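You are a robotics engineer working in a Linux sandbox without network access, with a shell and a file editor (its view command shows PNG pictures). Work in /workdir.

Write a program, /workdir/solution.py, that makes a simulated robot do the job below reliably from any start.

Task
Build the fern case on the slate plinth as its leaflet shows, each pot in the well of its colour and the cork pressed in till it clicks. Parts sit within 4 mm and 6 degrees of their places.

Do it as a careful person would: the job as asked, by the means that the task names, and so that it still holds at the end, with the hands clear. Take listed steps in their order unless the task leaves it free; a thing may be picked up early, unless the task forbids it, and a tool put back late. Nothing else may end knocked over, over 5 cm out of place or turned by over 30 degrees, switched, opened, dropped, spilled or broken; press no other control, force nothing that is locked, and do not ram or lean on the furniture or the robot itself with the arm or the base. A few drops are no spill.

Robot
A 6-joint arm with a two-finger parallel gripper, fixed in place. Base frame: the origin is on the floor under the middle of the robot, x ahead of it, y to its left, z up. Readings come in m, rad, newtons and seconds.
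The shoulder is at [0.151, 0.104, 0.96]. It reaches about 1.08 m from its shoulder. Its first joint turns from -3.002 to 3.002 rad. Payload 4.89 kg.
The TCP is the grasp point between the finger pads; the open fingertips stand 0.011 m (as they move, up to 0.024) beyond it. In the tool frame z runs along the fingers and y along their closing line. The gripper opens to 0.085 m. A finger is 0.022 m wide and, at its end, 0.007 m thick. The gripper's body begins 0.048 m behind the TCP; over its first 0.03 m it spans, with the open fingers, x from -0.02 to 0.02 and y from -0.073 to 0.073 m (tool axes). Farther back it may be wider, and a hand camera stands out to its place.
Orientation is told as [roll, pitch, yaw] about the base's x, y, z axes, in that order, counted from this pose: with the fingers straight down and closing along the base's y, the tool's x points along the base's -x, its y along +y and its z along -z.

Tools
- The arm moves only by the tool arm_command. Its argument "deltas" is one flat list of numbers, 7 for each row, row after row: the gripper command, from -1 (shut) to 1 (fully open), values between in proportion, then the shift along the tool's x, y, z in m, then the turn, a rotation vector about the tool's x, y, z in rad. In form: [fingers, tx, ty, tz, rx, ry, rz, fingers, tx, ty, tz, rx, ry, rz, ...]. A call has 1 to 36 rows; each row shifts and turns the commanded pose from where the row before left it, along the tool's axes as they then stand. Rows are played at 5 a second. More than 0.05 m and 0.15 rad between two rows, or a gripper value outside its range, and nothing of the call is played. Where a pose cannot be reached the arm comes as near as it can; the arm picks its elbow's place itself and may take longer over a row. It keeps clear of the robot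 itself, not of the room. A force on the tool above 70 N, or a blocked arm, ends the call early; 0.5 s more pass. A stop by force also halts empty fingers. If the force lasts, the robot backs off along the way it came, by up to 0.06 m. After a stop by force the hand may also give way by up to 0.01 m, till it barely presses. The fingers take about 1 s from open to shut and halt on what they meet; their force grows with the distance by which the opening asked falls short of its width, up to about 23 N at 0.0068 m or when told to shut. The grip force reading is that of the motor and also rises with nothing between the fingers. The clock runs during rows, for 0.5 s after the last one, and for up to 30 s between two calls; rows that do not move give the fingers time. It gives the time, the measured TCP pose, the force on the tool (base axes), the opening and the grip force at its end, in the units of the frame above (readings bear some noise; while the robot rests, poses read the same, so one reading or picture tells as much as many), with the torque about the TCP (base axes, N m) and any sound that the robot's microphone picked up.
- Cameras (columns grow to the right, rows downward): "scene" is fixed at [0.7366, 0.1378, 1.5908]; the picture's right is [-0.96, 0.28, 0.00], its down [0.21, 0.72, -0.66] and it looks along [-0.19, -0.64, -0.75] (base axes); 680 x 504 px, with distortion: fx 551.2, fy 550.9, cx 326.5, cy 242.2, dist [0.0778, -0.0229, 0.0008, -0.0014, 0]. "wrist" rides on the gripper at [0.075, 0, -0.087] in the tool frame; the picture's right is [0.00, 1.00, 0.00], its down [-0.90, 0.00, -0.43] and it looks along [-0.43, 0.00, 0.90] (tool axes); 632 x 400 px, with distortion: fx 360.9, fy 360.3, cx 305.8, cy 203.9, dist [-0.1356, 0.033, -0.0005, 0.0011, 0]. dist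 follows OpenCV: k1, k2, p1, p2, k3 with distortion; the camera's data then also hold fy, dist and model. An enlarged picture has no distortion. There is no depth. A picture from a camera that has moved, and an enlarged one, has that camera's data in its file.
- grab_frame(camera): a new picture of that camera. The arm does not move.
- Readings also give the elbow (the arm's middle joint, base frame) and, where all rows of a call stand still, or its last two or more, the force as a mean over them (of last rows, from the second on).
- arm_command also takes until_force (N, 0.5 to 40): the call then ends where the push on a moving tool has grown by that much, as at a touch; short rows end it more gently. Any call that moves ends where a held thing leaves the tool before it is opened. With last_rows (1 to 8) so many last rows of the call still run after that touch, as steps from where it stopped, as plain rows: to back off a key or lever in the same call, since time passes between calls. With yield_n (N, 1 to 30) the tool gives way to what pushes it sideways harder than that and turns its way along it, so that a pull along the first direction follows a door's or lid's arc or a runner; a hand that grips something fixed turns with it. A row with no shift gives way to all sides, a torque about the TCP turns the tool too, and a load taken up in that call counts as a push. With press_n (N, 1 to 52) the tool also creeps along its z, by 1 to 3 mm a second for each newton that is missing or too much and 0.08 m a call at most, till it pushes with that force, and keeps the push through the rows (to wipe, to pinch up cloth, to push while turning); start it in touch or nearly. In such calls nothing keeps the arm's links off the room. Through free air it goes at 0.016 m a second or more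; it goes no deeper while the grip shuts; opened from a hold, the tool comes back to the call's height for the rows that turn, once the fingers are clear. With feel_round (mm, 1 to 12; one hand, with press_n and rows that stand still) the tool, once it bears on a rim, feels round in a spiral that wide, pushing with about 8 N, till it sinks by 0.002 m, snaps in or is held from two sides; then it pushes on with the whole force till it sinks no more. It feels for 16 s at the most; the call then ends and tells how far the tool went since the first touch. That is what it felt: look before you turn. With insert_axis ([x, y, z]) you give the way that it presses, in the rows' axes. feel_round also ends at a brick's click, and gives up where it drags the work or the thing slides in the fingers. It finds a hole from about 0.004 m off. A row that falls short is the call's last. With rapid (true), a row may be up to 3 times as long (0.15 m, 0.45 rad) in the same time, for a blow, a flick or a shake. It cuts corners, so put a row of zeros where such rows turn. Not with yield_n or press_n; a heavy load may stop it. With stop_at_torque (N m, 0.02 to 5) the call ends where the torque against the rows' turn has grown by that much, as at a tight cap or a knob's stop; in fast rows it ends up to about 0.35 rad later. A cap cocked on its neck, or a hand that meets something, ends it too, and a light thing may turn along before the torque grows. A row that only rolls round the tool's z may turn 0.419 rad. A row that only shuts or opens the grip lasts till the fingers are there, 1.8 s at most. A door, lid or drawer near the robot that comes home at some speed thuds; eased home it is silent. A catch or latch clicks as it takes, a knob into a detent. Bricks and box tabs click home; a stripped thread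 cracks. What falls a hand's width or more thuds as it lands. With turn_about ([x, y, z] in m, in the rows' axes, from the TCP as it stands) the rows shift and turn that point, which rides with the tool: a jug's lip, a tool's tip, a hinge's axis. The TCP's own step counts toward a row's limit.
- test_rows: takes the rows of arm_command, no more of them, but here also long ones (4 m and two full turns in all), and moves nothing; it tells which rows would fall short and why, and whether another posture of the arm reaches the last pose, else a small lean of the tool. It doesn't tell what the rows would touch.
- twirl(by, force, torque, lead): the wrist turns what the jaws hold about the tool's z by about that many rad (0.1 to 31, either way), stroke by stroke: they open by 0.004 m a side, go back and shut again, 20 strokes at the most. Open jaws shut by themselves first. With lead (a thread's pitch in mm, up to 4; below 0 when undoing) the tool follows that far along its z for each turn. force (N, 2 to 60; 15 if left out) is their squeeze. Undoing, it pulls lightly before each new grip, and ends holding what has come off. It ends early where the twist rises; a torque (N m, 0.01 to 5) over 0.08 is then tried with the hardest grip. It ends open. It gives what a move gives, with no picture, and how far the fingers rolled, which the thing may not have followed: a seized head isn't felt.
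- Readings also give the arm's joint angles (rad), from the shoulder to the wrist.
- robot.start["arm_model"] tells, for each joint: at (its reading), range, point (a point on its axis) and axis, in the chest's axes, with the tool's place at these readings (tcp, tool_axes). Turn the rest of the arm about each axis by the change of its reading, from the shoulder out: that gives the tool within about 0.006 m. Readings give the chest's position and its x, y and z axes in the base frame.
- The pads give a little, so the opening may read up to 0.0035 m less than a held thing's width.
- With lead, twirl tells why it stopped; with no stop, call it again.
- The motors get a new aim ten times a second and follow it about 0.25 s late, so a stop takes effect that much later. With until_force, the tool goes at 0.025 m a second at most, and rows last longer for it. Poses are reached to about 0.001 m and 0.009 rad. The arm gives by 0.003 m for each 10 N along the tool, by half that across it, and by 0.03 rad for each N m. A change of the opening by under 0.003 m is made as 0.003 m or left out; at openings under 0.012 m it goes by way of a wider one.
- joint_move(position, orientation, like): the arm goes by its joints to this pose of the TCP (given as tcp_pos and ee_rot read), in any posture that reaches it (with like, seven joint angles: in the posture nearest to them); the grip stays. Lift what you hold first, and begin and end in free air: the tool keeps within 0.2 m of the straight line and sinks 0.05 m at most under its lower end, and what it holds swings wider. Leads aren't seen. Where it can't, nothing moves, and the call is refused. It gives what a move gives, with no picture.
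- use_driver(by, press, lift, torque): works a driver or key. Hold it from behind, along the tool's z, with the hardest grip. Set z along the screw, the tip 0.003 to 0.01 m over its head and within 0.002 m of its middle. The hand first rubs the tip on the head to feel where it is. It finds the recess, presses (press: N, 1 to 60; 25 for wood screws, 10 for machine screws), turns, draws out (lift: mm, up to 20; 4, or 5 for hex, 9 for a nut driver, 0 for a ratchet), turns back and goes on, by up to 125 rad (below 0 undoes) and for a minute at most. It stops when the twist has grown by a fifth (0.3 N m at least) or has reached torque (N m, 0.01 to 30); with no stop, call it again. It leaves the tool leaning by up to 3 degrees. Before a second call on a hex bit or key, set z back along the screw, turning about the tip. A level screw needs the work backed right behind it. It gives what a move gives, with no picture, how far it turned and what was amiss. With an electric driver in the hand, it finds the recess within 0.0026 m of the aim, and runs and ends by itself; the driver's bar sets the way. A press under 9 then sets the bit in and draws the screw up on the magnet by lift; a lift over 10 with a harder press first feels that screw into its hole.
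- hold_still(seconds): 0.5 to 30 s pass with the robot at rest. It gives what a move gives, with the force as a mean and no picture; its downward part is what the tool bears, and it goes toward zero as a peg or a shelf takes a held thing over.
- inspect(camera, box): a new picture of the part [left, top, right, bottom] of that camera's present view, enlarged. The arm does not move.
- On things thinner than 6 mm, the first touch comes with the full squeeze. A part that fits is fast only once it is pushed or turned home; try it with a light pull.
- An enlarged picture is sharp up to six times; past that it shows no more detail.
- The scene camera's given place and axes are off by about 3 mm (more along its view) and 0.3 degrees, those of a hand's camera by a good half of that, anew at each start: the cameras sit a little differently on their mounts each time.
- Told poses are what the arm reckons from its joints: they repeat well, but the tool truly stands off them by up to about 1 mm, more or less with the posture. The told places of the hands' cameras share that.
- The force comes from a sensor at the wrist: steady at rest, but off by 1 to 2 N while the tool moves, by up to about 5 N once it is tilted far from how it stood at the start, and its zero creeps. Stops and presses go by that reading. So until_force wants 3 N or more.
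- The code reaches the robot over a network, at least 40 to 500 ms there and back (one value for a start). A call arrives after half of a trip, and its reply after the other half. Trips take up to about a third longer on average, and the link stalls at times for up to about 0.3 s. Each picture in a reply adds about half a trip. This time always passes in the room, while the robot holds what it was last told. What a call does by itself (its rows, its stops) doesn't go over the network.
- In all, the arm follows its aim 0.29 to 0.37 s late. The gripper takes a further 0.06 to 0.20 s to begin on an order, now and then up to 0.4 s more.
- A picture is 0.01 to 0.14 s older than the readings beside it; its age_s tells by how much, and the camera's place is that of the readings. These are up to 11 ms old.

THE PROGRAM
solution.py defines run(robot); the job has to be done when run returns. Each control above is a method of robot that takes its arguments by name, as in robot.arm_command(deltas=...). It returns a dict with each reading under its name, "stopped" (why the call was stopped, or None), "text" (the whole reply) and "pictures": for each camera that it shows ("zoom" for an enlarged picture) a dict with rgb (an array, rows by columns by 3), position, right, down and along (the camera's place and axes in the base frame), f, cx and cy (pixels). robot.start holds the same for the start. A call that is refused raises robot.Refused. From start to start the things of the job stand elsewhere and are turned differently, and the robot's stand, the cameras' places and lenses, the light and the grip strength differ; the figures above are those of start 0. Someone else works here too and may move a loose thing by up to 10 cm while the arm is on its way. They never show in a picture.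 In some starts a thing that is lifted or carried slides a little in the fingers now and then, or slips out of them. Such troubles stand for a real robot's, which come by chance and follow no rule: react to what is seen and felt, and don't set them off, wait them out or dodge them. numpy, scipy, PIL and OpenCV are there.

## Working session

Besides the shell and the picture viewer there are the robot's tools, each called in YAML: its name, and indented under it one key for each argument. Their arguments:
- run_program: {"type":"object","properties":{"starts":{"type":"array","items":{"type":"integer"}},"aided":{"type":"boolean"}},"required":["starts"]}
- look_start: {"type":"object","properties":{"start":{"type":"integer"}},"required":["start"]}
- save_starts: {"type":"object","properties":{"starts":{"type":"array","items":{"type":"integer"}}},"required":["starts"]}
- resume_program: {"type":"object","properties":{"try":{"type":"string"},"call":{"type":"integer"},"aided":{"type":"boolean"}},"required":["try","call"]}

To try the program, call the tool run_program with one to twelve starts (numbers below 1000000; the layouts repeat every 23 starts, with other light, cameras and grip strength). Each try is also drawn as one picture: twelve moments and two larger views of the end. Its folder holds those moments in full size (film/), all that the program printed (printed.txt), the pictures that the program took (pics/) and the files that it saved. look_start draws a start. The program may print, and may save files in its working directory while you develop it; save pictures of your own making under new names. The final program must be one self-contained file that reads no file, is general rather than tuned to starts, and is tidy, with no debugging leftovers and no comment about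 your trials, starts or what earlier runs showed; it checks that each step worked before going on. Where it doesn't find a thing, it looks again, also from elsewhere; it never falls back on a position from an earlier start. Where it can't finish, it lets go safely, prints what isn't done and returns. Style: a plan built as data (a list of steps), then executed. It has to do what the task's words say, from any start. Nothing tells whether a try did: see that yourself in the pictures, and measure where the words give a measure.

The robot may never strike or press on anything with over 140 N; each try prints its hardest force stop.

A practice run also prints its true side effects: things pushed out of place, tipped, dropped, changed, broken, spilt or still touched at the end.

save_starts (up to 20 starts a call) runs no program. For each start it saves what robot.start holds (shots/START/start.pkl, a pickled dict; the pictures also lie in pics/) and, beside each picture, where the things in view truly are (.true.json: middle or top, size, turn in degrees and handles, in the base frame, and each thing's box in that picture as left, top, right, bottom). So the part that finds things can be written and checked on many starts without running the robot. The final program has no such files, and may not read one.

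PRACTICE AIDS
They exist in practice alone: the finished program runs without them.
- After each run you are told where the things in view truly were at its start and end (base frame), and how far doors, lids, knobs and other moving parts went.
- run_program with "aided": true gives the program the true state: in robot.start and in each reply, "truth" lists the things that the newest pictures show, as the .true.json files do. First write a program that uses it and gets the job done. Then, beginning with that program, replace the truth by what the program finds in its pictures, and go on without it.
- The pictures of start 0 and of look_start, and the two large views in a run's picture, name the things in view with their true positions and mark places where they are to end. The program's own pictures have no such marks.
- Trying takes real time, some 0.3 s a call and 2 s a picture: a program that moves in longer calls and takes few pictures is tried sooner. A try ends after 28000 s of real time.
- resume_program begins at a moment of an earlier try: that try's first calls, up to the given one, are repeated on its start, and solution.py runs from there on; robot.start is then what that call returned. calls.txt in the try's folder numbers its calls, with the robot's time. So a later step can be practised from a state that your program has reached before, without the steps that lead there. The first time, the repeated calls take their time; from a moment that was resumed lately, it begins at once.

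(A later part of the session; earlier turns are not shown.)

```bash
cd /workdir; cat parts/d_vision.py parts/e_detect.py
```

```text
# ------------------------------------------------------------------ pictures and edge fits

EDGE_CONTRAST = 14.0
TRUSTED = 0.42                   # the share of a thing's edges that the pictures have to bear out
MOUNT_SPREAD = np.array([1.7 * MM] * 3 + [0.18 * DEG] * 3)


class View:
    """A picture, the camera's pose, and the parts of the robot that stood before it."""

    def __init__(self, picture, place, hiders=()):
        self.image = picture["rgb"].astype(np.float32)
        self.size = np.array(self.image.shape[1::-1])
        self.focal = np.array([picture["f"], picture.get("fy", picture["f"])])
        self.centre = np.array([picture["cx"], picture["cy"]])
        self.distortion = picture.get("dist", np.zeros(5))
        self.place, self.hiders = place, list(hiders)
        self.slopes = {}

    @property
    def eye(self):
        return self.place[:3, 3]

    def pixels(self, local):
        """Where points of the camera's frame fall in the picture."""
        x, y = np.clip(local[..., :2] / np.maximum(local[..., 2:], MM), -1.5, 1.5).T
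        k1, k2, p1, p2, k3 = self.distortion
        r2 = x * x + y * y
        gain = 1 + r2 * (k1 + r2 * (k2 + r2 * k3))
        bent = [x * gain + 2 * p1 * x * y + p2 * (r2 + 2 * x * x), y * gain + p1 * (r2 + 2 * y * y) + 2 * p2 * x * y]
        return np.transpose(bent) * self.focal + self.centre

    def project(self, points):
        return self.pixels(apply(inverse(self.place), points))

    def sees(self, points, hiders=(), margin=1.5 * MM):
        """Which points lie in the picture with nothing before them."""
        pixels = self.project(points)
        seen = np.all((pixels > 4) & (pixels < self.size - 5), axis=1)
        for solid, place in (*self.hiders, *hiders):
            back = inverse(place)
            seen[seen] = ~solid.hides(apply(back, points[seen]), apply(back, self.eye), margin)
        return seen

    def slope(self, blur):
        """The colour gradient, squared as a complex number; a step's size is its contrast."""
        if blur not in self.slopes:
            smooth = cv2.GaussianBlur(self.image, (0, 0), blur) * (1.25 * math.hypot(blur, 0.8))
            across, down = (cv2.Sobel(smooth, cv2.CV_32F, *order, ksize=1) for order in ((1, 0), (0, 1)))
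            self.slopes[blur] = np.dstack([(across ** 2 - down ** 2).sum(axis=2), 2 * (across * down).sum(axis=2)])
        return self.slopes[blur]


def sample(image, pixels):
    """The image's values at a table of pixel positions."""
    return cv2.remap(image, pixels.astype(np.float32), None, cv2.INTER_LINEAR, borderMode=cv2.BORDER_CONSTANT)


class Trace:
    """The edges of a shape that one view can see, to be matched with those in its picture."""

    def __init__(self, view, shape, place, hiders=()):
        edges = shape.edges(apply(inverse(place), view.eye))
        edges = edges[view.sees(apply(place, edges[:, :3]), hiders)]
        local = inverse(view.place) @ place
        self.view, self.scale = view, view.focal[0] / max(apply(local, shape.middle)[2], 0.05)
        ahead = view.pixels(apply(local, edges[:, :3] + MM * edges[:, 3:])) - view.pixels(apply(local, edges[:, :3]))
        length = np.linalg.norm(ahead, axis=1)
        long_enough = length > 0.12 * MM * self.scale
        self.points = edges[long_enough, :3]
        self.along = ahead[long_enough] / length[long_enough, None]
        self.normal = self.along[:, ::-1] * [-1, 1]
        x, y = self.normal.T
        self.doubled = np.c_[x * x - y * y, 2 * x * y].astype(np.float32)

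    def pixels(self, local):
        return self.view.pixels(apply(local, self.points))

    def agreement(self, pixels, width):
        """For each table row of positions, how many samples lie on an edge that runs their way."""
        slope = sample(self.view.slope(float(np.clip(round(width * self.scale), 1, 4))), pixels)
        size = np.hypot(slope[..., 0], slope[..., 1])
        along = slope[..., 0] * self.doubled[:, 0] + slope[..., 1] * self.doubled[:, 1]
        return (np.maximum(along, 0) ** 2 / (size + 1e-3) / (size + EDGE_CONTRAST ** 2)).sum(axis=1)

    def match(self, pixels, reach):
        """The offset of the picture's likeliest edge along each sample's normal, and its weight."""
        reach = max(reach * self.scale, 1.2)
        offsets = np.arange(-round(4 * reach), round(4 * reach) + 1) * 0.5
        across = pixels[:, None] + offsets[:, None] * self.normal[:, None]
        slope = sum(sample(self.view.slope(1.0), across + step * self.along[:, None]) for step in (-2, 0, 2)) / 3
        strength = np.sqrt(np.maximum(np.einsum("nok,nk->no", slope, self.doubled), 0))
        before, here, after = strength[:, :-2], strength[:, 1:-1], strength[:, 2:]
        worth = here * (here >= before) * (here > after) * np.exp(-0.5 * (offsets[1:-1] / reach) ** 2)
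        best = np.arange(len(pixels)), worth.argmax(axis=1)
        bend = np.minimum(before[best] - 2 * here[best] + after[best], -1e-6)
        offset = offsets[1:-1][best[1]] + np.clip(0.25 * (before[best] - after[best]) / bend, -0.25, 0.25)
        return offset, (worth[best] > 0) * here[best] ** 2 / (here[best] ** 2 + EDGE_CONTRAST ** 2)


class Alignment:
    """Seeks the unknowns that lay traces on the edges in their pictures.

    placings(unknowns) gives each trace's pose in its camera's frame; spread tells how far from
    zero each unknown is likely to be.
    """

    def __init__(self, traces, placings, spread):
        self.traces, self.placings, self.spread = traces, placings, np.array(spread, float)
        self.free = np.flatnonzero(self.spread)
        self.unknowns = np.zeros(len(spread))
        self.used = [index for index, trace in enumerate(traces) if len(trace.points)]
        self.count = sum(len(trace.points) for trace in traces)

    def pixels(self, unknowns):
        placings = self.placings(unknowns)
        return [self.traces[index].pixels(placings[index]) for index in self.used]

    def linearised(self):
        """Each trace with its pixels, and how they move when a free unknown grows by its spread."""
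        pixels = self.pixels(self.unknowns)
        moved = [self.pixels(self.unknowns + 0.01 * step) for step in np.diag(self.spread)[self.free]]
        return [(self.traces[index], pixels[k], np.array([(step[k] - pixels[k]) / 0.01 for step in moved]))
                for k, index in enumerate(self.used)]

    def search(self):
        """Tries many values at random, then fewer and fewer around the best."""
        chance = np.random.default_rng(0)
        terms = self.linearised()
        best = np.zeros((1, len(self.free)))
        for scatter, count, width in ((1.0, 3000, 0.7 * MM), (0.25, 50, 0.5 * MM), (0.08, 25, 0.3 * MM)):
            trials = best + scatter * chance.normal(size=(count, *best.shape))
            trials = np.vstack([best, trials.reshape(-1, len(self.free))])
            score = sum(trace.agreement(pixels + np.tensordot(trials, slopes, 1), width)
                        for trace, pixels, slopes in terms) / self.count
            best = trials[np.argsort(0.004 * (trials ** 2).sum(axis=1) - score)[:30]]
        self.unknowns[self.free] += best[0] * self.spread[self.free]

    def refine(self, reaches=(0.8 * MM, 0.5 * MM, 0.3 * MM, 0.3 * MM)):
        """Robust least squares on the distances to the matched edges."""
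        for reach in reaches:
            rows, offsets, weights, limits = [], [], [], []
            for trace, pixels, slopes in self.linearised():
                offset, weight = trace.match(pixels, reach)
                rows.append(np.einsum("knc,nc->nk", slopes, trace.normal))
                offsets.append(offset)
                weights.append(weight / (1 + (0.2 * MM * trace.scale) ** 2))
                limits.append(np.full(len(offset), max(0.5 * reach * trace.scale, 0.6)))
            rows, offsets, weights, limits = (np.concatenate(part) for part in (rows, offsets, weights, limits))
            now, step = self.unknowns[self.free] / self.spread[self.free], np.zeros(len(self.free))
            for _ in range(4):
                weighted = rows.T * (weights / (1 + ((offsets - rows @ step) / limits) ** 2))
                step = np.linalg.solve(weighted @ rows + np.eye(len(step)), weighted @ offsets - now)
            self.unknowns[self.free] += step * self.spread[self.free]

    def support(self):
        """The share of the samples that lie on an edge."""
        pixels = self.pixels(self.unknowns)
        return sum(self.traces[index].agreement(pixels[k][None], 0.3 * MM)[0]
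                   for k, index in enumerate(self.used)) / self.count


@dataclass
class Fit:
    motion: np.ndarray
    support: float
    count: int


def fit(items, views, spread, pivot, hiders=()):
    """The motion of a rigid group of shapes, each with its pose, that suits the pictures best.

    spread holds the likely shifts and turns along the axes of the pose pivot.
    """
    pairs = [(view, shape, place) for view in views for shape, place in items]
    before = np.array([inverse(view.place) @ pivot for view, _, _ in pairs])
    after = np.array([inverse(pivot) @ place for _, _, place in pairs])
    unknowns, motion = np.zeros(6), np.eye(4)
    for rough in (True, False):
        traces = []
        for view, shape, place in pairs:
            others = bodies_of((other, motion @ there) for other, there in items if there is not place)
            traces.append(Trace(view, shape, motion @ place, [*hiders, *others]))
        alignment = Alignment(traces, lambda values: before @ twist(values[:3], values[3:]) @ after, spread)
        if alignment.count < 12:
            return Fit(np.eye(4), 0.0, alignment.count)
        alignment.unknowns = unknowns
        if rough:
            alignment.search()
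        alignment.refine()
        motion = pivot @ twist(unknowns[:3], unknowns[3:]) @ inverse(pivot)
    return Fit(motion, alignment.support(), alignment.count)


def measure(shape, place, views, spread, hiders):
    """A fit of one shape that also finds out which way its sides face; spread's x runs along a lying shape."""
    pivot = pose(*apply(place, shape.middle), heading_of(place))
    if shape.blank is None:
        return fit([(shape, place)], views, spread, pivot, hiders)

    def evidence(there):
        traces = [Trace(view, shape, there, hiders) for view in views]
        return sum(trace.agreement(trace.pixels(inverse(trace.view.place) @ there)[None], 0.3 * MM)[0]
                   - 0.4 * len(trace.points) for trace in traces if len(trace.points))

    starts = [place @ pose(yaw=yaw) for yaw in np.arange(5) * QUARTER / 5]
    found, start = max(((fit([(shape.blank, start)], views, spread, pivot, hiders), start) for start in starts),
                       key=lambda pair: pair[0].support)
    best = max((found.motion @ start @ pose(yaw=quarters * QUARTER) for quarters in range(4)), key=evidence)
    return Fit(best @ inverse(place), found.support, found.count)


def bodies_of(items):
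    return [(solid, place) for shape, place in items for solid in shape.solids]


def place_of(picture):
    return frame_of(picture["position"], [picture["right"], picture["down"], picture["along"]])


class Cameras:
    """Takes pictures, and keeps what has been learnt about the cameras' true poses."""

    def __init__(self, arm):
        self.arm, self.lenses = arm, arm.robot.start["pictures"]
        tool = frame_of(arm.tool[:3, 3], arm.robot.start["arm_model"]["tool_axes"])
        self.mount = self.told_mount = inverse(tool) @ place_of(self.lenses["wrist"])
        self.scene = place_of(self.lenses["scene"])

    def view(self, camera, picture):
        tool = self.arm.tool
        fingers = [(solid, tool) for solid in finger_solids(round(self.arm.opening / MM))]
        if camera == "wrist":
            return View(picture, tool @ self.mount, fingers)
        return View(picture, self.scene, fingers + self.arm.linkage.bodies(tool))

    def box(self, camera, points):
        """The part of a camera's picture around some points, or None if they lie outside it."""
        lens = self.view(camera, self.lenses[camera])
        pixels = lens.project(points)
        low, high = np.maximum(pixels.min(axis=0) - 10, 0), np.minimum(pixels.max(axis=0) + 10, lens.size)
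        if np.any(high - low < 15):
            return None
        half = lens.size / 2 * max(((high - low) / lens.size).max(), 0.2)
        middle = np.clip((low + high) / 2, half, lens.size - half)
        return [int(value) for value in (*(middle - half), *(middle + half))]

    def look(self, camera, points=None):
        """A new view, enlarged around the points if some are given."""
        box = None if points is None else self.box(camera, points)
        if box is None:
            picture = self.arm.robot.grab_frame(camera=camera)["pictures"][camera]
        else:
            picture = self.arm.robot.inspect(camera=camera, box=box)["pictures"]["zoom"]
        if camera == "wrist":
            self.arm.locate(place_of(picture) @ inverse(self.told_mount))
        return self.view(camera, picture)

    def calibrate_wrist(self, views, plinth):
        """Corrects the wrist camera's mount from views of the plinth; gives the plinth's pose."""
        tools = [view.place @ inverse(self.mount) for view in views]
        for view in views[:1], views:
            plinth = fit([(PLINTH, plinth)], view, (3 * MM, 3 * MM, 2 * MM, 0, 0, 0.03), plinth).motion @ plinth
        guesses = [fit([(PLINTH, plinth)], [view], (2 * MM,) * 3 + (0.004,) * 3, plinth).motion @ plinth
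                   for view in views]

        def placings(values):
            mount = self.mount @ twist(values[:3], values[3:6])
            return [inverse(tool @ mount) @ plinth @ pose(*values[6:]) for tool in tools]

        def mismatch(values):
            marks = square(80, PLINTH_TOP) * MM
            return np.r_[values[:6] / MOUNT_SPREAD * 0.15, np.ravel([
                view.pixels(apply(local, marks)) - view.project(apply(guess, marks))
                for view, guess, local in zip(views, guesses, placings(values))])]

        values = least_squares(mismatch, np.zeros(10), x_scale=MM, loss="soft_l1", f_scale=0.5).x
        if np.abs(mismatch(values)).max() > 6:
            raise Setback("the views of the plinth don't agree")
        plinth, self.mount = plinth @ pose(*values[6:]), self.mount @ twist(values[:3], values[3:6])
        return plinth

    def calibrate_scene(self, view, plinth):
        """Corrects the scene camera's pose from a view of the plinth."""
        for spread, pivot in (((6 * MM, 6 * MM, 0, 0, 0, 0.005), plinth),
                              ((3 * MM, 3 * MM, 5 * MM, 0.005, 0.005, 0.005), view.place)):
            found = fit([(PLINTH, plinth)], [view], spread, pivot)
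            if found.support >= TRUSTED:
                self.scene = view.place = inverse(found.motion) @ view.place


# ------------------------------------------------------------- finding things by colour

class Colour:
    """Log brightness, redness and blueness as against the pine table top, and their scatter."""

    def __init__(self, mean, scatter):
        self.mean, self.scatter = np.float32(mean), np.float32(scatter)

    def likeness(self, tints):
        return np.exp(-0.5 * (((tints - self.mean) / self.scatter) ** 2).sum(axis=-1))

    def chance(self, tints):
        own = self.likeness(tints)
        return own / (own + 0.03 + (0 if self is PINE else PINE.likeness(tints)))


PINE = Colour((-0.05, 0, -0.01), (0.22, 0.035, 0.045))
SLATE = Colour((-0.1, -0.19, 0.3), (0.2, 0.03, 0.04))
OAK = Colour((-0.85, 0.11, -0.02), (0.35, 0.05, 0.08))
COPPER = Colour((-0.55, 0.3, -0.1), (0.35, 0.09, 0.15))
CORK_BROWN = Colour((-0.25, 0, 0.12), (0.25, 0.04, 0.035))
GREEN = Colour((-0.85, -0.4, -0.3), (0.45, 0.12, 0.3))
TERRACOTTA = Colour((-0.65, 0.34, -0.05), (0.3, 0.06, 0.08))
WHITE = Colour((0.05, -0.14, 0.22), (0.22, 0.05, 0.06))
BLUE = Colour((-0.65, -0.38, 0.62), (0.3, 0.13, 0.13))


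def pot_marks(colour):
    return [(colour, np.vstack([circle(15, 12, count=8), circle(16, 24, count=8), circle(18, 36, count=8)])),
            (GREEN, np.vstack([circle(8, 48, count=5), circle(10, 54, count=5)]))]


PLINTH_MARKS = [(SLATE, np.vstack([band(73, PLINTH_TOP), band(50, PLINTH_TOP)]))]
LEAFLET_MARKS = [(WHITE, lattice(np.linspace(-195, 195, 9), [-2], np.linspace(15, 285, 6)))]
POST_MARKS = [(OAK, lattice((-4, 4), (-4, 4), range(28, 125, 12)))]
PANE_MARKS = [(COPPER, np.vstack([lattice(np.linspace(-50, 50, 9), [0], [106]),
                                  lattice((-52, 52), [0], range(28, 100, 12))]))]
FRAME_MARKS = [(OAK, np.vstack([band(54, FRAME_THICKNESS), band(65, FRAME_THICKNESS)]))]
ROOF_MARKS = [(COPPER, np.vstack([band(52, 10), band(66, 10), circle(12, 80, count=6), circle(12, 68, count=6)]))]
CORK_MARKS = [(CORK_BROWN, np.vstack([circle(9, 24, count=8), circle(3, 24, count=2)]))]


def tints_of(view):
    red, green, blue = np.moveaxis(np.log(cv2.GaussianBlur(view.image, (0, 0), 0.7) + 8), 2, 0)
    tints = np.dstack([green, red - green, blue - green])
    wood = np.all((tints > (4.4, 0.05, -0.65)) & (tints < (6, 0.35, -0.2)), axis=2)
    return tints - np.median(tints[wood] if wood.any() else tints.reshape(-1, 3), axis=0)


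def open_sight(view):
    """A mask of the picture, 0 where the robot is in the way."""
    mask = np.ones(view.size[::-1], np.float32)
    for solid, place in view.hiders:
        cv2.fillConvexPoly(mask, cv2.convexHull(view.project(apply(place, solid.corners)).astype(np.int32)), 0)
    return cv2.erode(mask, np.ones((7, 7)))


class Chart:
    """A square grid over the table, on which the colours of several views are laid at any height."""

    def __init__(self, views, centre, reach, cell=3 * MM):
        self.views, self.cell, self.count = views, cell, round(2 * reach / cell / 8) * 8
        self.corner = np.asarray(centre[:2]) - cell * (self.count - 1) / 2
        self.tints, self.masks = [tints_of(view) for view in views], [open_sight(view) for view in views]
        self.chances = functools.cache(lambda colour: [colour.chance(tints) for tints in self.tints])
        self.layer = functools.cache(self.layer)

    def pixels(self, z):
        """For each view, where the cells at a height fall in its picture."""
        x, y = np.meshgrid(*(self.corner[:, None] + self.cell * np.arange(1.5, self.count, 4)))
        points = np.c_[x.ravel(), y.ravel(), np.full(x.size, z)]
        return [cv2.resize(view.project(points).reshape(*x.shape, 2).astype(np.float32), None, fx=4, fy=4)
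                for view in self.views]

    def lay(self, images, z):
        """The images laid on the grid at a height, and how well each of them sees each cell."""
        pixels = self.pixels(z)
        return (np.array([sample(image, where) for image, where in zip(stack, pixels)])
                for stack in (images, self.masks))

    def layer(self, colour, z):
        chances, seen = self.lay(self.chances(colour), z)
        return ((chances * seen).sum(axis=0) + 0.04) / (seen.sum(axis=0) + 0.3)

    def table_height(self, low, high):
        """The height at which the wood's grain lines up in all views."""
        grain = [(tints[..., 0] - cv2.GaussianBlur(tints[..., 0], (0, 0), 10)).clip(-0.1, 0.1) * chance
                 for tints, chance in zip(self.tints, self.chances(PINE))]
        grain = [cv2.GaussianBlur(image, (0, 0), 1.5) for image in grain]

        def agreement(z):
            values = np.multiply(*self.lay(grain, z))
            return (values.sum(axis=0) ** 2).sum() / (values ** 2).sum()

        return max(np.arange(low, high, 3 * MM), key=agreement)

    def table_top(self, z):
        """The corners of the table top, and for each edge that faces away a wall's normal and offset."""
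        pine, seen = self.layer(PINE, z) > 0.5, sum(self.lay(self.masks, z)).max(axis=0) > 1
        mask = cv2.morphologyEx(pine.astype(np.uint8), cv2.MORPH_OPEN, np.ones((3, 3)))
        patches = cv2.findContours(mask, cv2.RETR_EXTERNAL, cv2.CHAIN_APPROX_SIMPLE)[0]
        wood = np.vstack([patch for patch in patches if cv2.contourArea(patch) > (0.06 / self.cell) ** 2])
        outline = cv2.approxPolyDP(cv2.convexHull(wood), 8 * MM / self.cell, True)[:, 0].astype(float)
        walls = []
        for a, b in zip(outline, np.roll(outline, -1, axis=0)):
            normal = unit((b - a)[::-1] * [1, -1])
            inside, outside = (np.linspace(a, b, 40)[None] + normal * side / self.cell for side in (-0.02, 0.03))
            offset = normal @ (self.corner + self.cell * (a + b) / 2)
            if (offset > 0.2 and np.linalg.norm(b - a) * self.cell > 0.15
                    and min(sample(pine * 1.0, inside).mean(), sample(seen * 1.0, outside).mean()) > 0.5):
                walls.append((np.r_[normal, 0], offset + 15 * MM))
        return self.corner + self.cell * outline, walls

    def share(self, colour, points):
        """For each cell, how well some points, shifted to that cell, bear a colour."""
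        total = np.zeros((self.count, self.count), np.float32)
        for (x, y), z in zip(np.round(points[:, :2] / self.cell).astype(int), points[:, 2]):
            source, target = zip(*[(slice(max(n, 0), self.count + min(n, 0)), slice(max(-n, 0), self.count - max(n, 0)))
                                   for n in (y, x)])
            total[target] += self.layer(colour, round(z / 0.006) * 0.006)[source]
        return total / len(points)

    def bears(self, colour, points):
        """How well some points bear a colour."""
        return np.mean([sample(self.layer(colour, round(z / 0.006) * 0.006), (np.array([[[x, y]]]) - self.corner) / self.cell)
                        for x, y, z in points])

    def candidates(self, shape, marks, rest, period):
        """The likeliest poses of a thing that lies in a rest at any spot and yaw, with their scores.

        marks gives points of the thing for each of its colours; the first colour ends at its outline.
        """
        halo = apply(rest, shape.halo)
        radius = np.linalg.norm(halo[:, :2], axis=1).max()
        yaws = np.linspace(0, period, max(1, round(period * radius / (2.5 * self.cell))), endpoint=False)
        scores = []
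        for yaw in yaws:
            shares = [self.share(colour, apply(pose(yaw=yaw) @ rest, points * MM)) for colour, points in marks]
            around = self.share(marks[0][0], apply(pose(yaw=yaw), halo))
            scores.append(np.maximum(shares[0] - around, 0) * np.prod(np.sqrt(shares[1:]), axis=0))
        best, which = np.max(scores, axis=0), np.argmax(scores, axis=0)
        rows, columns = np.nonzero((best >= cv2.dilate(best, np.ones((9, 9)))) & (best > 0.04))
        for score, x, y in sorted(zip(best[rows, columns], columns, rows), reverse=True):
            yield score, pose(*(self.corner + self.cell * np.array([x, y])), 0, yaws[which[y, x]]) @ rest
```

```bash
cd /workdir; cat parts/f_plan.py parts/g_find.py
```

```text
# ------------------------------------------------------------------- parts and the plan

@dataclass(eq=False)
class Rest:
    """A way to stand on the table, at any spot and yaw."""
    place: np.ndarray
    period: float                # the turn about the vertical that its colours can't tell from none
    spread: tuple                # how far off a pose may be that is found by colour


def upright(period=0.0, turn=0.0, height=0.0):
    return Rest(pose(z=height * MM), period, (3.5 * MM, 3.5 * MM, 0, 0, 0, turn))


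def lying(tilt, radius, height, rocking=0.0):
    """The rest of a part that has fallen over and lies on its rim of some radius, at some height from its foot."""
    place = pose(z=radius * MM * math.sin(tilt)) @ twist(turn=(0, tilt, 0)) @ pose(z=-height * MM)
    return Rest(place, 2 * math.pi, (5 * MM, 3.5 * MM, 0, 0, rocking, 0.12))


@dataclass(eq=False)
class Kind:
    """A sort of part and the way to handle it; measures are millimetres."""
    name: str
    shape: Shape
    marks: list
    rests: tuple                 # how it waits, and then how it may lie after a fall
    width: float                 # between the pads
    holds: tuple                 # where the pads may hold: across and along their line, and how far down
    bite: float                  # from the fingertips to the middle of the hold
    turns: int                   # how many evenly spaced ways the fingers can close on it
    entry: float                 # how far it travels inside its seat
    tolerance: tuple             # how well it has to be lined up along its x and y
    play: tuple = (0.5 * MM, 0.5 * MM, 0.3 * MM, 0.003, 0.003, 0.005)
    stand: Shape = None          # the piece of a holder or rack that it waits in

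    @property
    def is_round(self):
        return self.turns > 4

    @property
    def is_thin(self):
        return self.width < 6


def pot(name, shape, colour, tilt):
    return Kind(name, shape, pot_marks(colour), (upright(), lying(tilt, 18.5, POT_TOP - 11, 0.03)),
                width=37, holds=lattice((0, -3, 3), [0], (15, 27)), bite=12, turns=24,
                entry=WELL_DEPTH, tolerance=(1.0, 1.0))


FERN = pot("fern pot", TALL_POT, TERRACOTTA, 88 * DEG)
NERVE_PLANT = pot("nerve plant pot", TALL_POT, WHITE, 88 * DEG)
MOSS = pot("moss pot", LOW_POT, BLUE, 82 * DEG)
CORNER_POST = Kind(
    "corner post", POST, POST_MARKS, (upright(0, 0.12, STAND_FLOOR), lying(QUARTER, 9, TENON + POST_BODY / 2)),
    width=18, holds=lattice((0, -12, 12), [0], (POST_TOP - 50, POST_TOP - 32)), bite=15, turns=4,
    entry=TENON, tolerance=(0.5, 0.5), stand=POST_STAND, play=(0.1 * MM, 0.1 * MM, 0.1 * MM, 0.006, 0.006, 0.01))
CLEAR_PANE = Kind(
    "pane", PANE, PANE_MARKS, (upright(math.pi, 0.05, STAND_FLOOR),),
    width=3, holds=lattice([0], [0], (PANE_TOP - 46, PANE_TOP - 30)), bite=18, turns=2,
    entry=POST_BODY, tolerance=(1.8, 0.35), stand=PANE_STAND)
OAK_FRAME = Kind(
    "oak frame", FRAME, FRAME_MARKS, (upright(QUARTER, 0.05),),
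    width=23.2, holds=lattice([0], (-59.4, 59.4), [2.5]), bite=7, turns=4, entry=PIN, tolerance=(1.0, 1.0))
GLAZED_ROOF = Kind(
    "roof", ROOF, ROOF_MARKS, (upright(QUARTER, 0.05),),
    width=34, holds=lattice([0], [0], [ROOF_TOP - 15]), bite=8, turns=24, entry=SPIGOT, tolerance=(1.0, 1.0))
VENT_CORK = Kind(
    "cork", CORK, CORK_MARKS, (upright(), lying(88 * DEG, 13, SHANK + 7)),
    width=26, holds=lattice((0, -3, 3), [0], [SHANK + 2.5]), bite=7, turns=24, entry=SHANK, tolerance=(0.7, 0.7))
PARTS_LIST = {OAK_FRAME: 1, GLAZED_ROOF: 1, CORNER_POST: 4, CLEAR_PANE: 4, FERN: 1, MOSS: 1, NERVE_PLANT: 1, VENT_CORK: 1}
POTS = FERN, NERVE_PLANT, MOSS


@dataclass(eq=False)
class Step:
    """One part to put in its seat, a pose in the plinth's frame; the plinth's front faces -y."""
    label: str
    kind: Kind
    seat: np.ndarray
    guides: tuple = ()           # the steps whose parts take this one
    clicks: bool = False


def seat(x, y, z, quarters=0):
    return pose(x * MM, y * MM, (PLINTH_TOP + z) * MM, quarters * QUARTER)


def make_plan(wells):
    """The leaflet's steps in their order; wells gives each pot's well."""
    eaves = POST_BODY + FRAME_THICKNESS - SPIGOT
    posts = "front left post", "front right post", "back right post", "back left post"
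    return [
        Step("fern pot", FERN, seat(*wells[FERN], -WELL_DEPTH)),
        Step("nerve plant pot", NERVE_PLANT, seat(*wells[NERVE_PLANT], -WELL_DEPTH)),
        Step("moss pot", MOSS, seat(*wells[MOSS], -WELL_DEPTH)),
        Step("front left post", CORNER_POST, seat(-60, -60, -TENON, 0)),
        Step("front right post", CORNER_POST, seat(60, -60, -TENON, 1)),
        Step("back right post", CORNER_POST, seat(60, 60, -TENON, 2)),
        Step("back left post", CORNER_POST, seat(-60, 60, -TENON, 3)),
        Step("back pane", CLEAR_PANE, seat(0, 60, 0, 0), ("back left post", "back right post")),
        Step("left pane", CLEAR_PANE, seat(-60, 0, 0, 1), ("front left post", "back left post")),
        Step("front pane", CLEAR_PANE, seat(0, -60, 0, 0), ("front left post", "front right post")),
        Step("right pane", CLEAR_PANE, seat(60, 0, 0, 1), ("front right post", "back right post")),
        Step("oak frame", OAK_FRAME, seat(0, 0, POST_BODY), posts),
        Step("roof", GLAZED_ROOF, seat(0, 0, eaves), ("oak frame",)),
        Step("cork", VENT_CORK, seat(0, 0, eaves + ROOF_TOP - SHANK), ("roof",), clicks=True),
    ]


# ------------------------------------------------------------- the room and the grips in it

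FINGER_GAP = 5 * MM
LEAST_CLEARANCE, AMPLE_CLEARANCE = 1.5 * MM, 12 * MM
LEANS = np.arange(-125, 126, 5) * DEG


@dataclass(eq=False)
class Thing:
    shape: Shape
    place: np.ndarray
    kind: Kind = None
    rest: Rest = None
    home: np.ndarray = None      # where it is put if it can't go to its seat
    step: Step = None            # the step that has built it in
    seat: np.ndarray = None

    @property
    def cloud(self):
        return apply(self.place, self.shape.cloud)

    @property
    def middle(self):
        return apply(self.place, self.shape.middle)


class Room:
    """What is known to stand on the table, and the walls behind its edges."""

    def __init__(self, table, outline=(), walls=()):
        self.table, self.outline, self.walls = table, np.float32(outline), walls
        self.things, self.plinth = [], None
        self.stands = []

    def add(self, thing):
        self.things.append(thing)
        return thing

    def note_stand(self, thing):
        """Keeps in mind the piece of a holder or rack around a part, for it stays when the part goes."""
        height = thing.place[2, 3] - self.table
        if thing.kind.stand and not is_lying(thing.place) and abs(height - STAND_FLOOR * MM) < 3 * MM:
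            stand = Thing(thing.kind.stand, raised(thing.place, -STAND_FLOOR * MM))
            self.stands = [stand, *(other for other in self.stands if gap(other.place, stand.place)[0] > 30 * MM)]

    def is_free(self, point):
        """Whether a point lies over the table and beside all that is known to stand there."""
        def depth(outline):
            return cv2.pointPolygonTest(outline, tuple(point[:2]), True)

        footprints = (cv2.convexHull(thing.cloud[:, :2].astype(np.float32)) for thing in self.things)
        return depth(self.outline) > -10 * MM and all(depth(footprint) < -8 * MM for footprint in footprints)

    def at_case(self, thing):
        return np.abs(apply(inverse(self.plinth.place), thing.middle)[:2]).max() < 85 * MM

    def waiting(self, kind=None):
        return [thing for thing in self.things if thing.kind and not thing.step and kind in (None, thing.kind)]

    def case(self):
        return [self.plinth, *(thing for thing in self.things if thing.step)]

    def guides(self, step):
        return [thing for thing in self.things if thing.step and thing.step.label in step.guides]

    def mouth(self, guides):
        """The plinth's pose as the tops of some guides have it, for they stand with some play."""
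        place = self.plinth.place
        if not guides:
            return place
        tops = [thing.shape.cloud[thing.shape.cloud[:, 2] > thing.shape.high[2] - 13 * MM] for thing in guides]
        ideal = np.vstack([apply(place @ thing.seat, top) for thing, top in zip(guides, tops)])
        real = np.vstack([apply(thing.place, top) for thing, top in zip(guides, tops)])
        a, b = ((points - points.mean(axis=0)) @ [1, 1j, 0] for points in (ideal, real))
        shift = (real - ideal).mean(axis=0) * [1, 1, 0]
        return shifted(turned(place, np.angle(np.vdot(a, b)) * UP, ideal.mean(axis=0)), shift)

    def others(self, *left_out):
        return [thing for thing in self.things if thing not in left_out]

    def hiders(self, *left_out):
        return bodies_of((thing.shape, thing.place) for thing in self.others(*left_out) + self.stands)

    def cloud(self, *left_out):
        return np.vstack([np.empty((0, 3)), *(thing.cloud for thing in self.others(*left_out) + self.stands)])

    def stops(self, thing):
        """The free poses in which a part can be set down for a while, the upright ones first."""
        kind, way = thing.kind, (self.plinth.middle - thing.middle)[:2]
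        heading = math.atan2(way[1], way[0])
        spots = [pose(*thing.middle[:2] + share * way, self.table, heading) for share in (0.3, 0.5, 0.15, 0)]
        bases = [stand.place for stand in self.stands if stand.shape is kind.stand] or spots
        yaws = [0] if kind.is_round else np.arange(kind.turns) * 2 * math.pi / kind.turns
        stops = [base @ pose(yaw=yaw) @ kind.rests[0].place for base in bases for yaw in yaws]
        if is_lying(thing.place):
            rest = inverse(pose(*thing.middle[:2], self.table, heading_of(thing.place))) @ thing.place
            stops += [spot @ pose(yaw=quarters * QUARTER) @ rest for spot in spots for quarters in range(4)]
        things, all_in = np.vstack([other.cloud for other in self.others(thing)]), self.cloud(thing)
        return [stop for stop in stops if self.clearance(
            bodies_of([(kind.shape, raised(stop, 3 * MM))]), things if kind.stand and not is_lying(stop) else all_in)]

    def highest(self, a, b, *left_out):
        """The height of the things along the way between two points; no less than that of a waiting post."""
        cloud, way = self.cloud(*left_out), (b - a)[:2]
        shares = np.clip((cloud - a)[:, :2] @ way / (way @ way + 1e-9), 0, 1)
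        near = np.linalg.norm((cloud - a)[:, :2] - shares[:, None] * way, axis=1) < 0.14
        return cloud[near, 2].max(initial=self.table + STAND_FLOOR * MM + POST.high[2])

    def clearance(self, bodies, cloud):
        """How near some solids come to a cloud of points, the table and the walls."""
        least = AMPLE_CLEARANCE
        for solid, place in bodies:
            corners = apply(place, solid.corners)
            near = np.all((cloud > corners.min(axis=0) - least) & (cloud < corners.max(axis=0) + least), axis=1)
            least = min(solid.distance(apply(inverse(place), cloud[near])).min(initial=least),
                        *(offset - (corners @ normal).max() for normal, offset in self.walls), least)
            if min(least, corners[:, 2].min() - self.table) < LEAST_CLEARANCE:
                return 0.0
        return least


@dataclass(frozen=True)
class Grip:
    """A way to hold a part. The hand leans about its closing line, so the pads stay upright."""
    kind: Kind
    azimuth: float
    lean: float
    across: float
    along: float
    floor: float

    @property
    def cost(self):
        """Upright, central and deep grips are the best."""
        return abs(self.lean) / (8 * DEG) + abs(self.across) / 2 + (self.floor - self.kind.holds[:, 2].min()) / 4

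    @property
    def depth(self):
        """How far the part could slide down and still be held."""
        return min(self.kind.shape.high[2] - self.floor * MM, 50 * MM)

    @property
    def hold(self):
        """The upright frame in the middle of the hold, in the part's frame."""
        height = self.floor + 11 * abs(math.sin(self.lean)) + self.kind.bite * max(math.cos(self.lean), 0)
        return pose(yaw=self.azimuth) @ pose(self.across * MM, self.along * MM, height * MM)

    @property
    def tool(self):
        back = self.kind.bite * MM - fingertip(self.kind.width * MM)
        return self.hold @ twist(turn=(0, self.lean, 0)) @ FINGERS_DOWN @ pose(z=back)

    @property
    def opening(self):
        return self.kind.width * MM + 2 * FINGER_GAP

    def squared(self, held, middle):
        """A part's pose in the tool's frame, put flat between pads that meet at y = middle."""
        hold = inverse(self.tool) @ self.hold
        off = inverse(hold) @ held @ self.hold
        turn = turn_of(off) * [0, 1, self.kind.is_round]
        return hold @ twist((off[0, 3], middle, off[2, 3]), turn) @ inverse(self.hold)


@dataclass
class Move:
    """A part's way from where it stands to a goal; cost tells how awkward that is."""
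    thing: Thing
    grip: Grip
    goal: np.ndarray
    cost: float
    is_detour: bool = False


class Planner:
    """Chooses grips that the arm can reach, clear of all other things, at both ends of a move.

    Poses of the tool that are turned like the ones tried before count as a little worse.
    """

    def __init__(self, room, linkage, tried=()):
        self.room, self.linkage, self.tried = room, linkage, tried

    def awkwardness(self, tool, opening, rise, cloud):
        """The cost of a pose that the tool has to leave by rising; infinite where it can't be had."""
        linkage = self.linkage
        if abs(tool[2, 1]) > math.sin(8 * DEG) or linkage.is_awry(tool):
            return math.inf
        slack, roll = linkage.slack(raised(tool, rise)), abs(linkage.roll(tool))
        if linkage.slack(tool) < REACH_MARGIN or slack < -15 * MM or roll > ROLL_LIMIT:
            return math.inf
        clearance = AMPLE_CLEARANCE
        for height in (0, 60 * MM, 120 * MM):
            there = raised(tool, height)
            there = linkage.within_reach(there, there[:3, 3])
            fingers = [(solid, there) for solid in finger_solids(round(opening / MM))]
            clearance = min(clearance, self.room.clearance(fingers + linkage.bodies(there), cloud))
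            if clearance < LEAST_CLEARANCE:
                return math.inf
        strain = max(0.0, 1 - (slack - REACH_MARGIN) / (30 * MM))
        return (0.1 * roll ** 2 + 4 * (1 - clearance / AMPLE_CLEARANCE) ** 2 + 2 * strain ** 2
                + 2 * tilt_of(tool @ FINGERS_DOWN) ** 4 + sum(gap(tool, other)[1] < 0.5 for other in self.tried))

    def move(self, thing, start, goal):
        """The best move of a thing to a goal or to a pose just like it; None if there is none."""
        kind, period, best = thing.kind, thing.shape.period, None
        cloud, entry = self.room.cloud(thing), kind.entry * MM
        azimuths = np.arange(kind.turns) * 2 * math.pi / kind.turns
        manners = [Grip(kind, 0.0, lean, *hold) for lean in LEANS for hold in kind.holds]
        for manner in filter(self.fits_in_hand, sorted(manners, key=lambda grip: grip.cost)):
            if best and manner.cost >= best.cost:
                break
            grips = [replace(manner, azimuth=azimuth) for azimuth in azimuths]
            picks = [self.awkwardness(start @ grip.tool, grip.opening, 25 * MM, cloud) for grip in grips]
            if min(picks) == math.inf:
                continue
            puts = [self.awkwardness(goal @ grip.tool, grip.opening, entry + 10 * MM, cloud) for grip in grips]
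            for (grip, pick), (like, put) in itertools.product(zip(grips, picks), zip(grips, puts)):
                turn, cost = like.azimuth - grip.azimuth, manner.cost + pick + put
                if (not period or abs(wrap(turn, period)) < 1e-6) and cost < (best.cost if best else math.inf):
                    best = Move(thing, grip, goal @ pose(yaw=turn), cost)
        return best

    def detour(self, thing, goal):
        """A move that only sets a thing down otherwise, so that it can go on to its goal in a new grip."""
        stops = self.room.stops(thing)
        for stop in stops:
            move = self.move(thing, thing.place, stop)
            onward = [goal, *(other for other in stops if is_lying(stop) and not is_lying(other))]
            if move and any(self.move(thing, move.goal, end) for end in onward):
                return replace(move, is_detour=True)
        return None

    @staticmethod
    def fits_in_hand(grip):
        points = apply(inverse(grip.tool), grip.kind.shape.cloud)
        return all(solid.distance(points).min() > 4 * MM for solid in HAND_BODY)


# ------------------------------------------------------------------------ taking stock

class Finder:
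    """Finds things in the views of a chart, first by their colours and then by their edges."""

    def __init__(self, room, chart):
        self.room, self.chart = room, chart

    def find(self, shape, marks, rests, count=1):
        """Yields up to count things of a shape that stand on free spots, the surest first."""
        found = [entry for rest in rests if count for entry in self.sightings(shape, marks, rest, 2 * count + 3)]
        things = (thing for _, thing in sorted(found, key=lambda entry: -entry[0]))
        return itertools.islice((thing for thing in things if self.room.is_free(thing.middle)), count)

    def sightings(self, shape, marks, rest, count):
        """Tries the edges at the spots with the best colours; yields how sure each find is, and the thing.

        A lying thing is tried end for end too, and the details of its sides aren't made out.
        """
        room, turns = self.room, [0]
        if is_lying(rest.place):
            shape, turns = shape.blank or shape, [0, math.pi]
        candidates = self.chart.candidates(shape, marks, raised(rest.place, room.table), rest.period)
        free = ((score, place) for score, place in candidates if room.is_free(apply(place, shape.middle)))
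        spread = np.array(rest.spread) * max(1, np.ptp(shape.halo) / 0.2)
        for (score, place), turn in itertools.product(itertools.islice(free, count), turns):
            place = place @ inverse(rest.place) @ pose(yaw=turn) @ rest.place
            edges = measure(shape, place, self.chart.views, spread, room.hiders())
            self.note(shape, score, edges, place)
            if edges.support >= TRUSTED and edges.count >= 150:
                yield score * edges.support ** 2, Thing(shape, edges.motion @ place, rest=rest)

    def note(self, *what):
        pass

    def plinth(self):
        rest = Rest(pose(), QUARTER, (4 * MM, 4 * MM, 5 * MM, 0, 0, 0.05))
        for thing in self.find(PLINTH, PLINTH_MARKS, [rest]):
            return thing
        raise Setback("the plinth isn't found")

    def leaflet(self):
        rest = Rest(twist(turn=(-30 * DEG, 0, 0)), 2 * math.pi, (4 * MM, 4 * MM, 0, 0, 0, 0.05))
        self.room.things += self.find(LEAFLET, LEAFLET_MARKS, [rest])

    def wells(self):
        """Turns the plinth's frame to face its front, and tells which well has which pot's colour."""
        plinth = self.room.plinth

        def likeness(place, wells):
            return sum(self.chart.bears(kind.marks[0][0], apply(place, circle(6, PLINTH_TOP - WELL_DEPTH, well, 8) * MM))
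                       for kind, well in zip(POTS, wells))

        readings = [(plinth.place @ pose(yaw=quarters * QUARTER), wells)
                    for quarters in range(4) for wells in itertools.permutations(WELLS)]
        readings.sort(key=lambda reading: -likeness(*reading))
        self.note([round(float(likeness(*reading)), 2) for reading in readings[:3]], readings[0][1])
        if likeness(*readings[0]) < likeness(*readings[1]) + 0.2:
            raise Setback("the wells' colours can't be told")
        plinth.place = readings[0][0]
        return dict(zip(POTS, readings[0][1]))

    def still_there(self, things):
        """Whether the views show a group of things about where it is thought to be."""
        found = fit([(thing.shape, thing.place) for thing in things], self.chart.views, (MM, MM, 0, 0, 0, 0.01),
                    pose(*things[0].middle), self.room.hiders(*things))
        self.note(things[0].shape, found)
        return found.support >= TRUSTED

    def case(self):
        """Follows the plinth and all that is built on it, should it have been moved."""
        room, case = self.room, self.room.case()
        if self.still_there([room.plinth]) or self.still_there(case):
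            return
        room.things = room.others(*case)
        try:
            place = self.plinth().place
        finally:
            room.things += case
        was = room.plinth.place
        motion = pose(*place[:2, 3], was[2, 3], yaw_of(was) + wrap(yaw_of(place) - yaw_of(was), QUARTER)) @ inverse(was)
        for member in case:
            member.place = motion @ member.place

    def parts(self):
        """Keeps the parts that still stand where they were, and looks for the rest, which may have fallen since."""
        room = self.room
        first_look = not any(thing.kind for thing in room.things)
        for thing in [thing for thing in room.waiting() if not self.still_there([thing])]:
            room.things.remove(thing)
        for kind, number in PARTS_LIST.items():
            missing = number - sum(thing.kind is kind for thing in room.things)
            for thing in self.find(kind.shape, kind.marks, kind.rests[:1] if first_look else kind.rests, missing):
                room.note_stand(room.add(replace(thing, kind=kind)))
```

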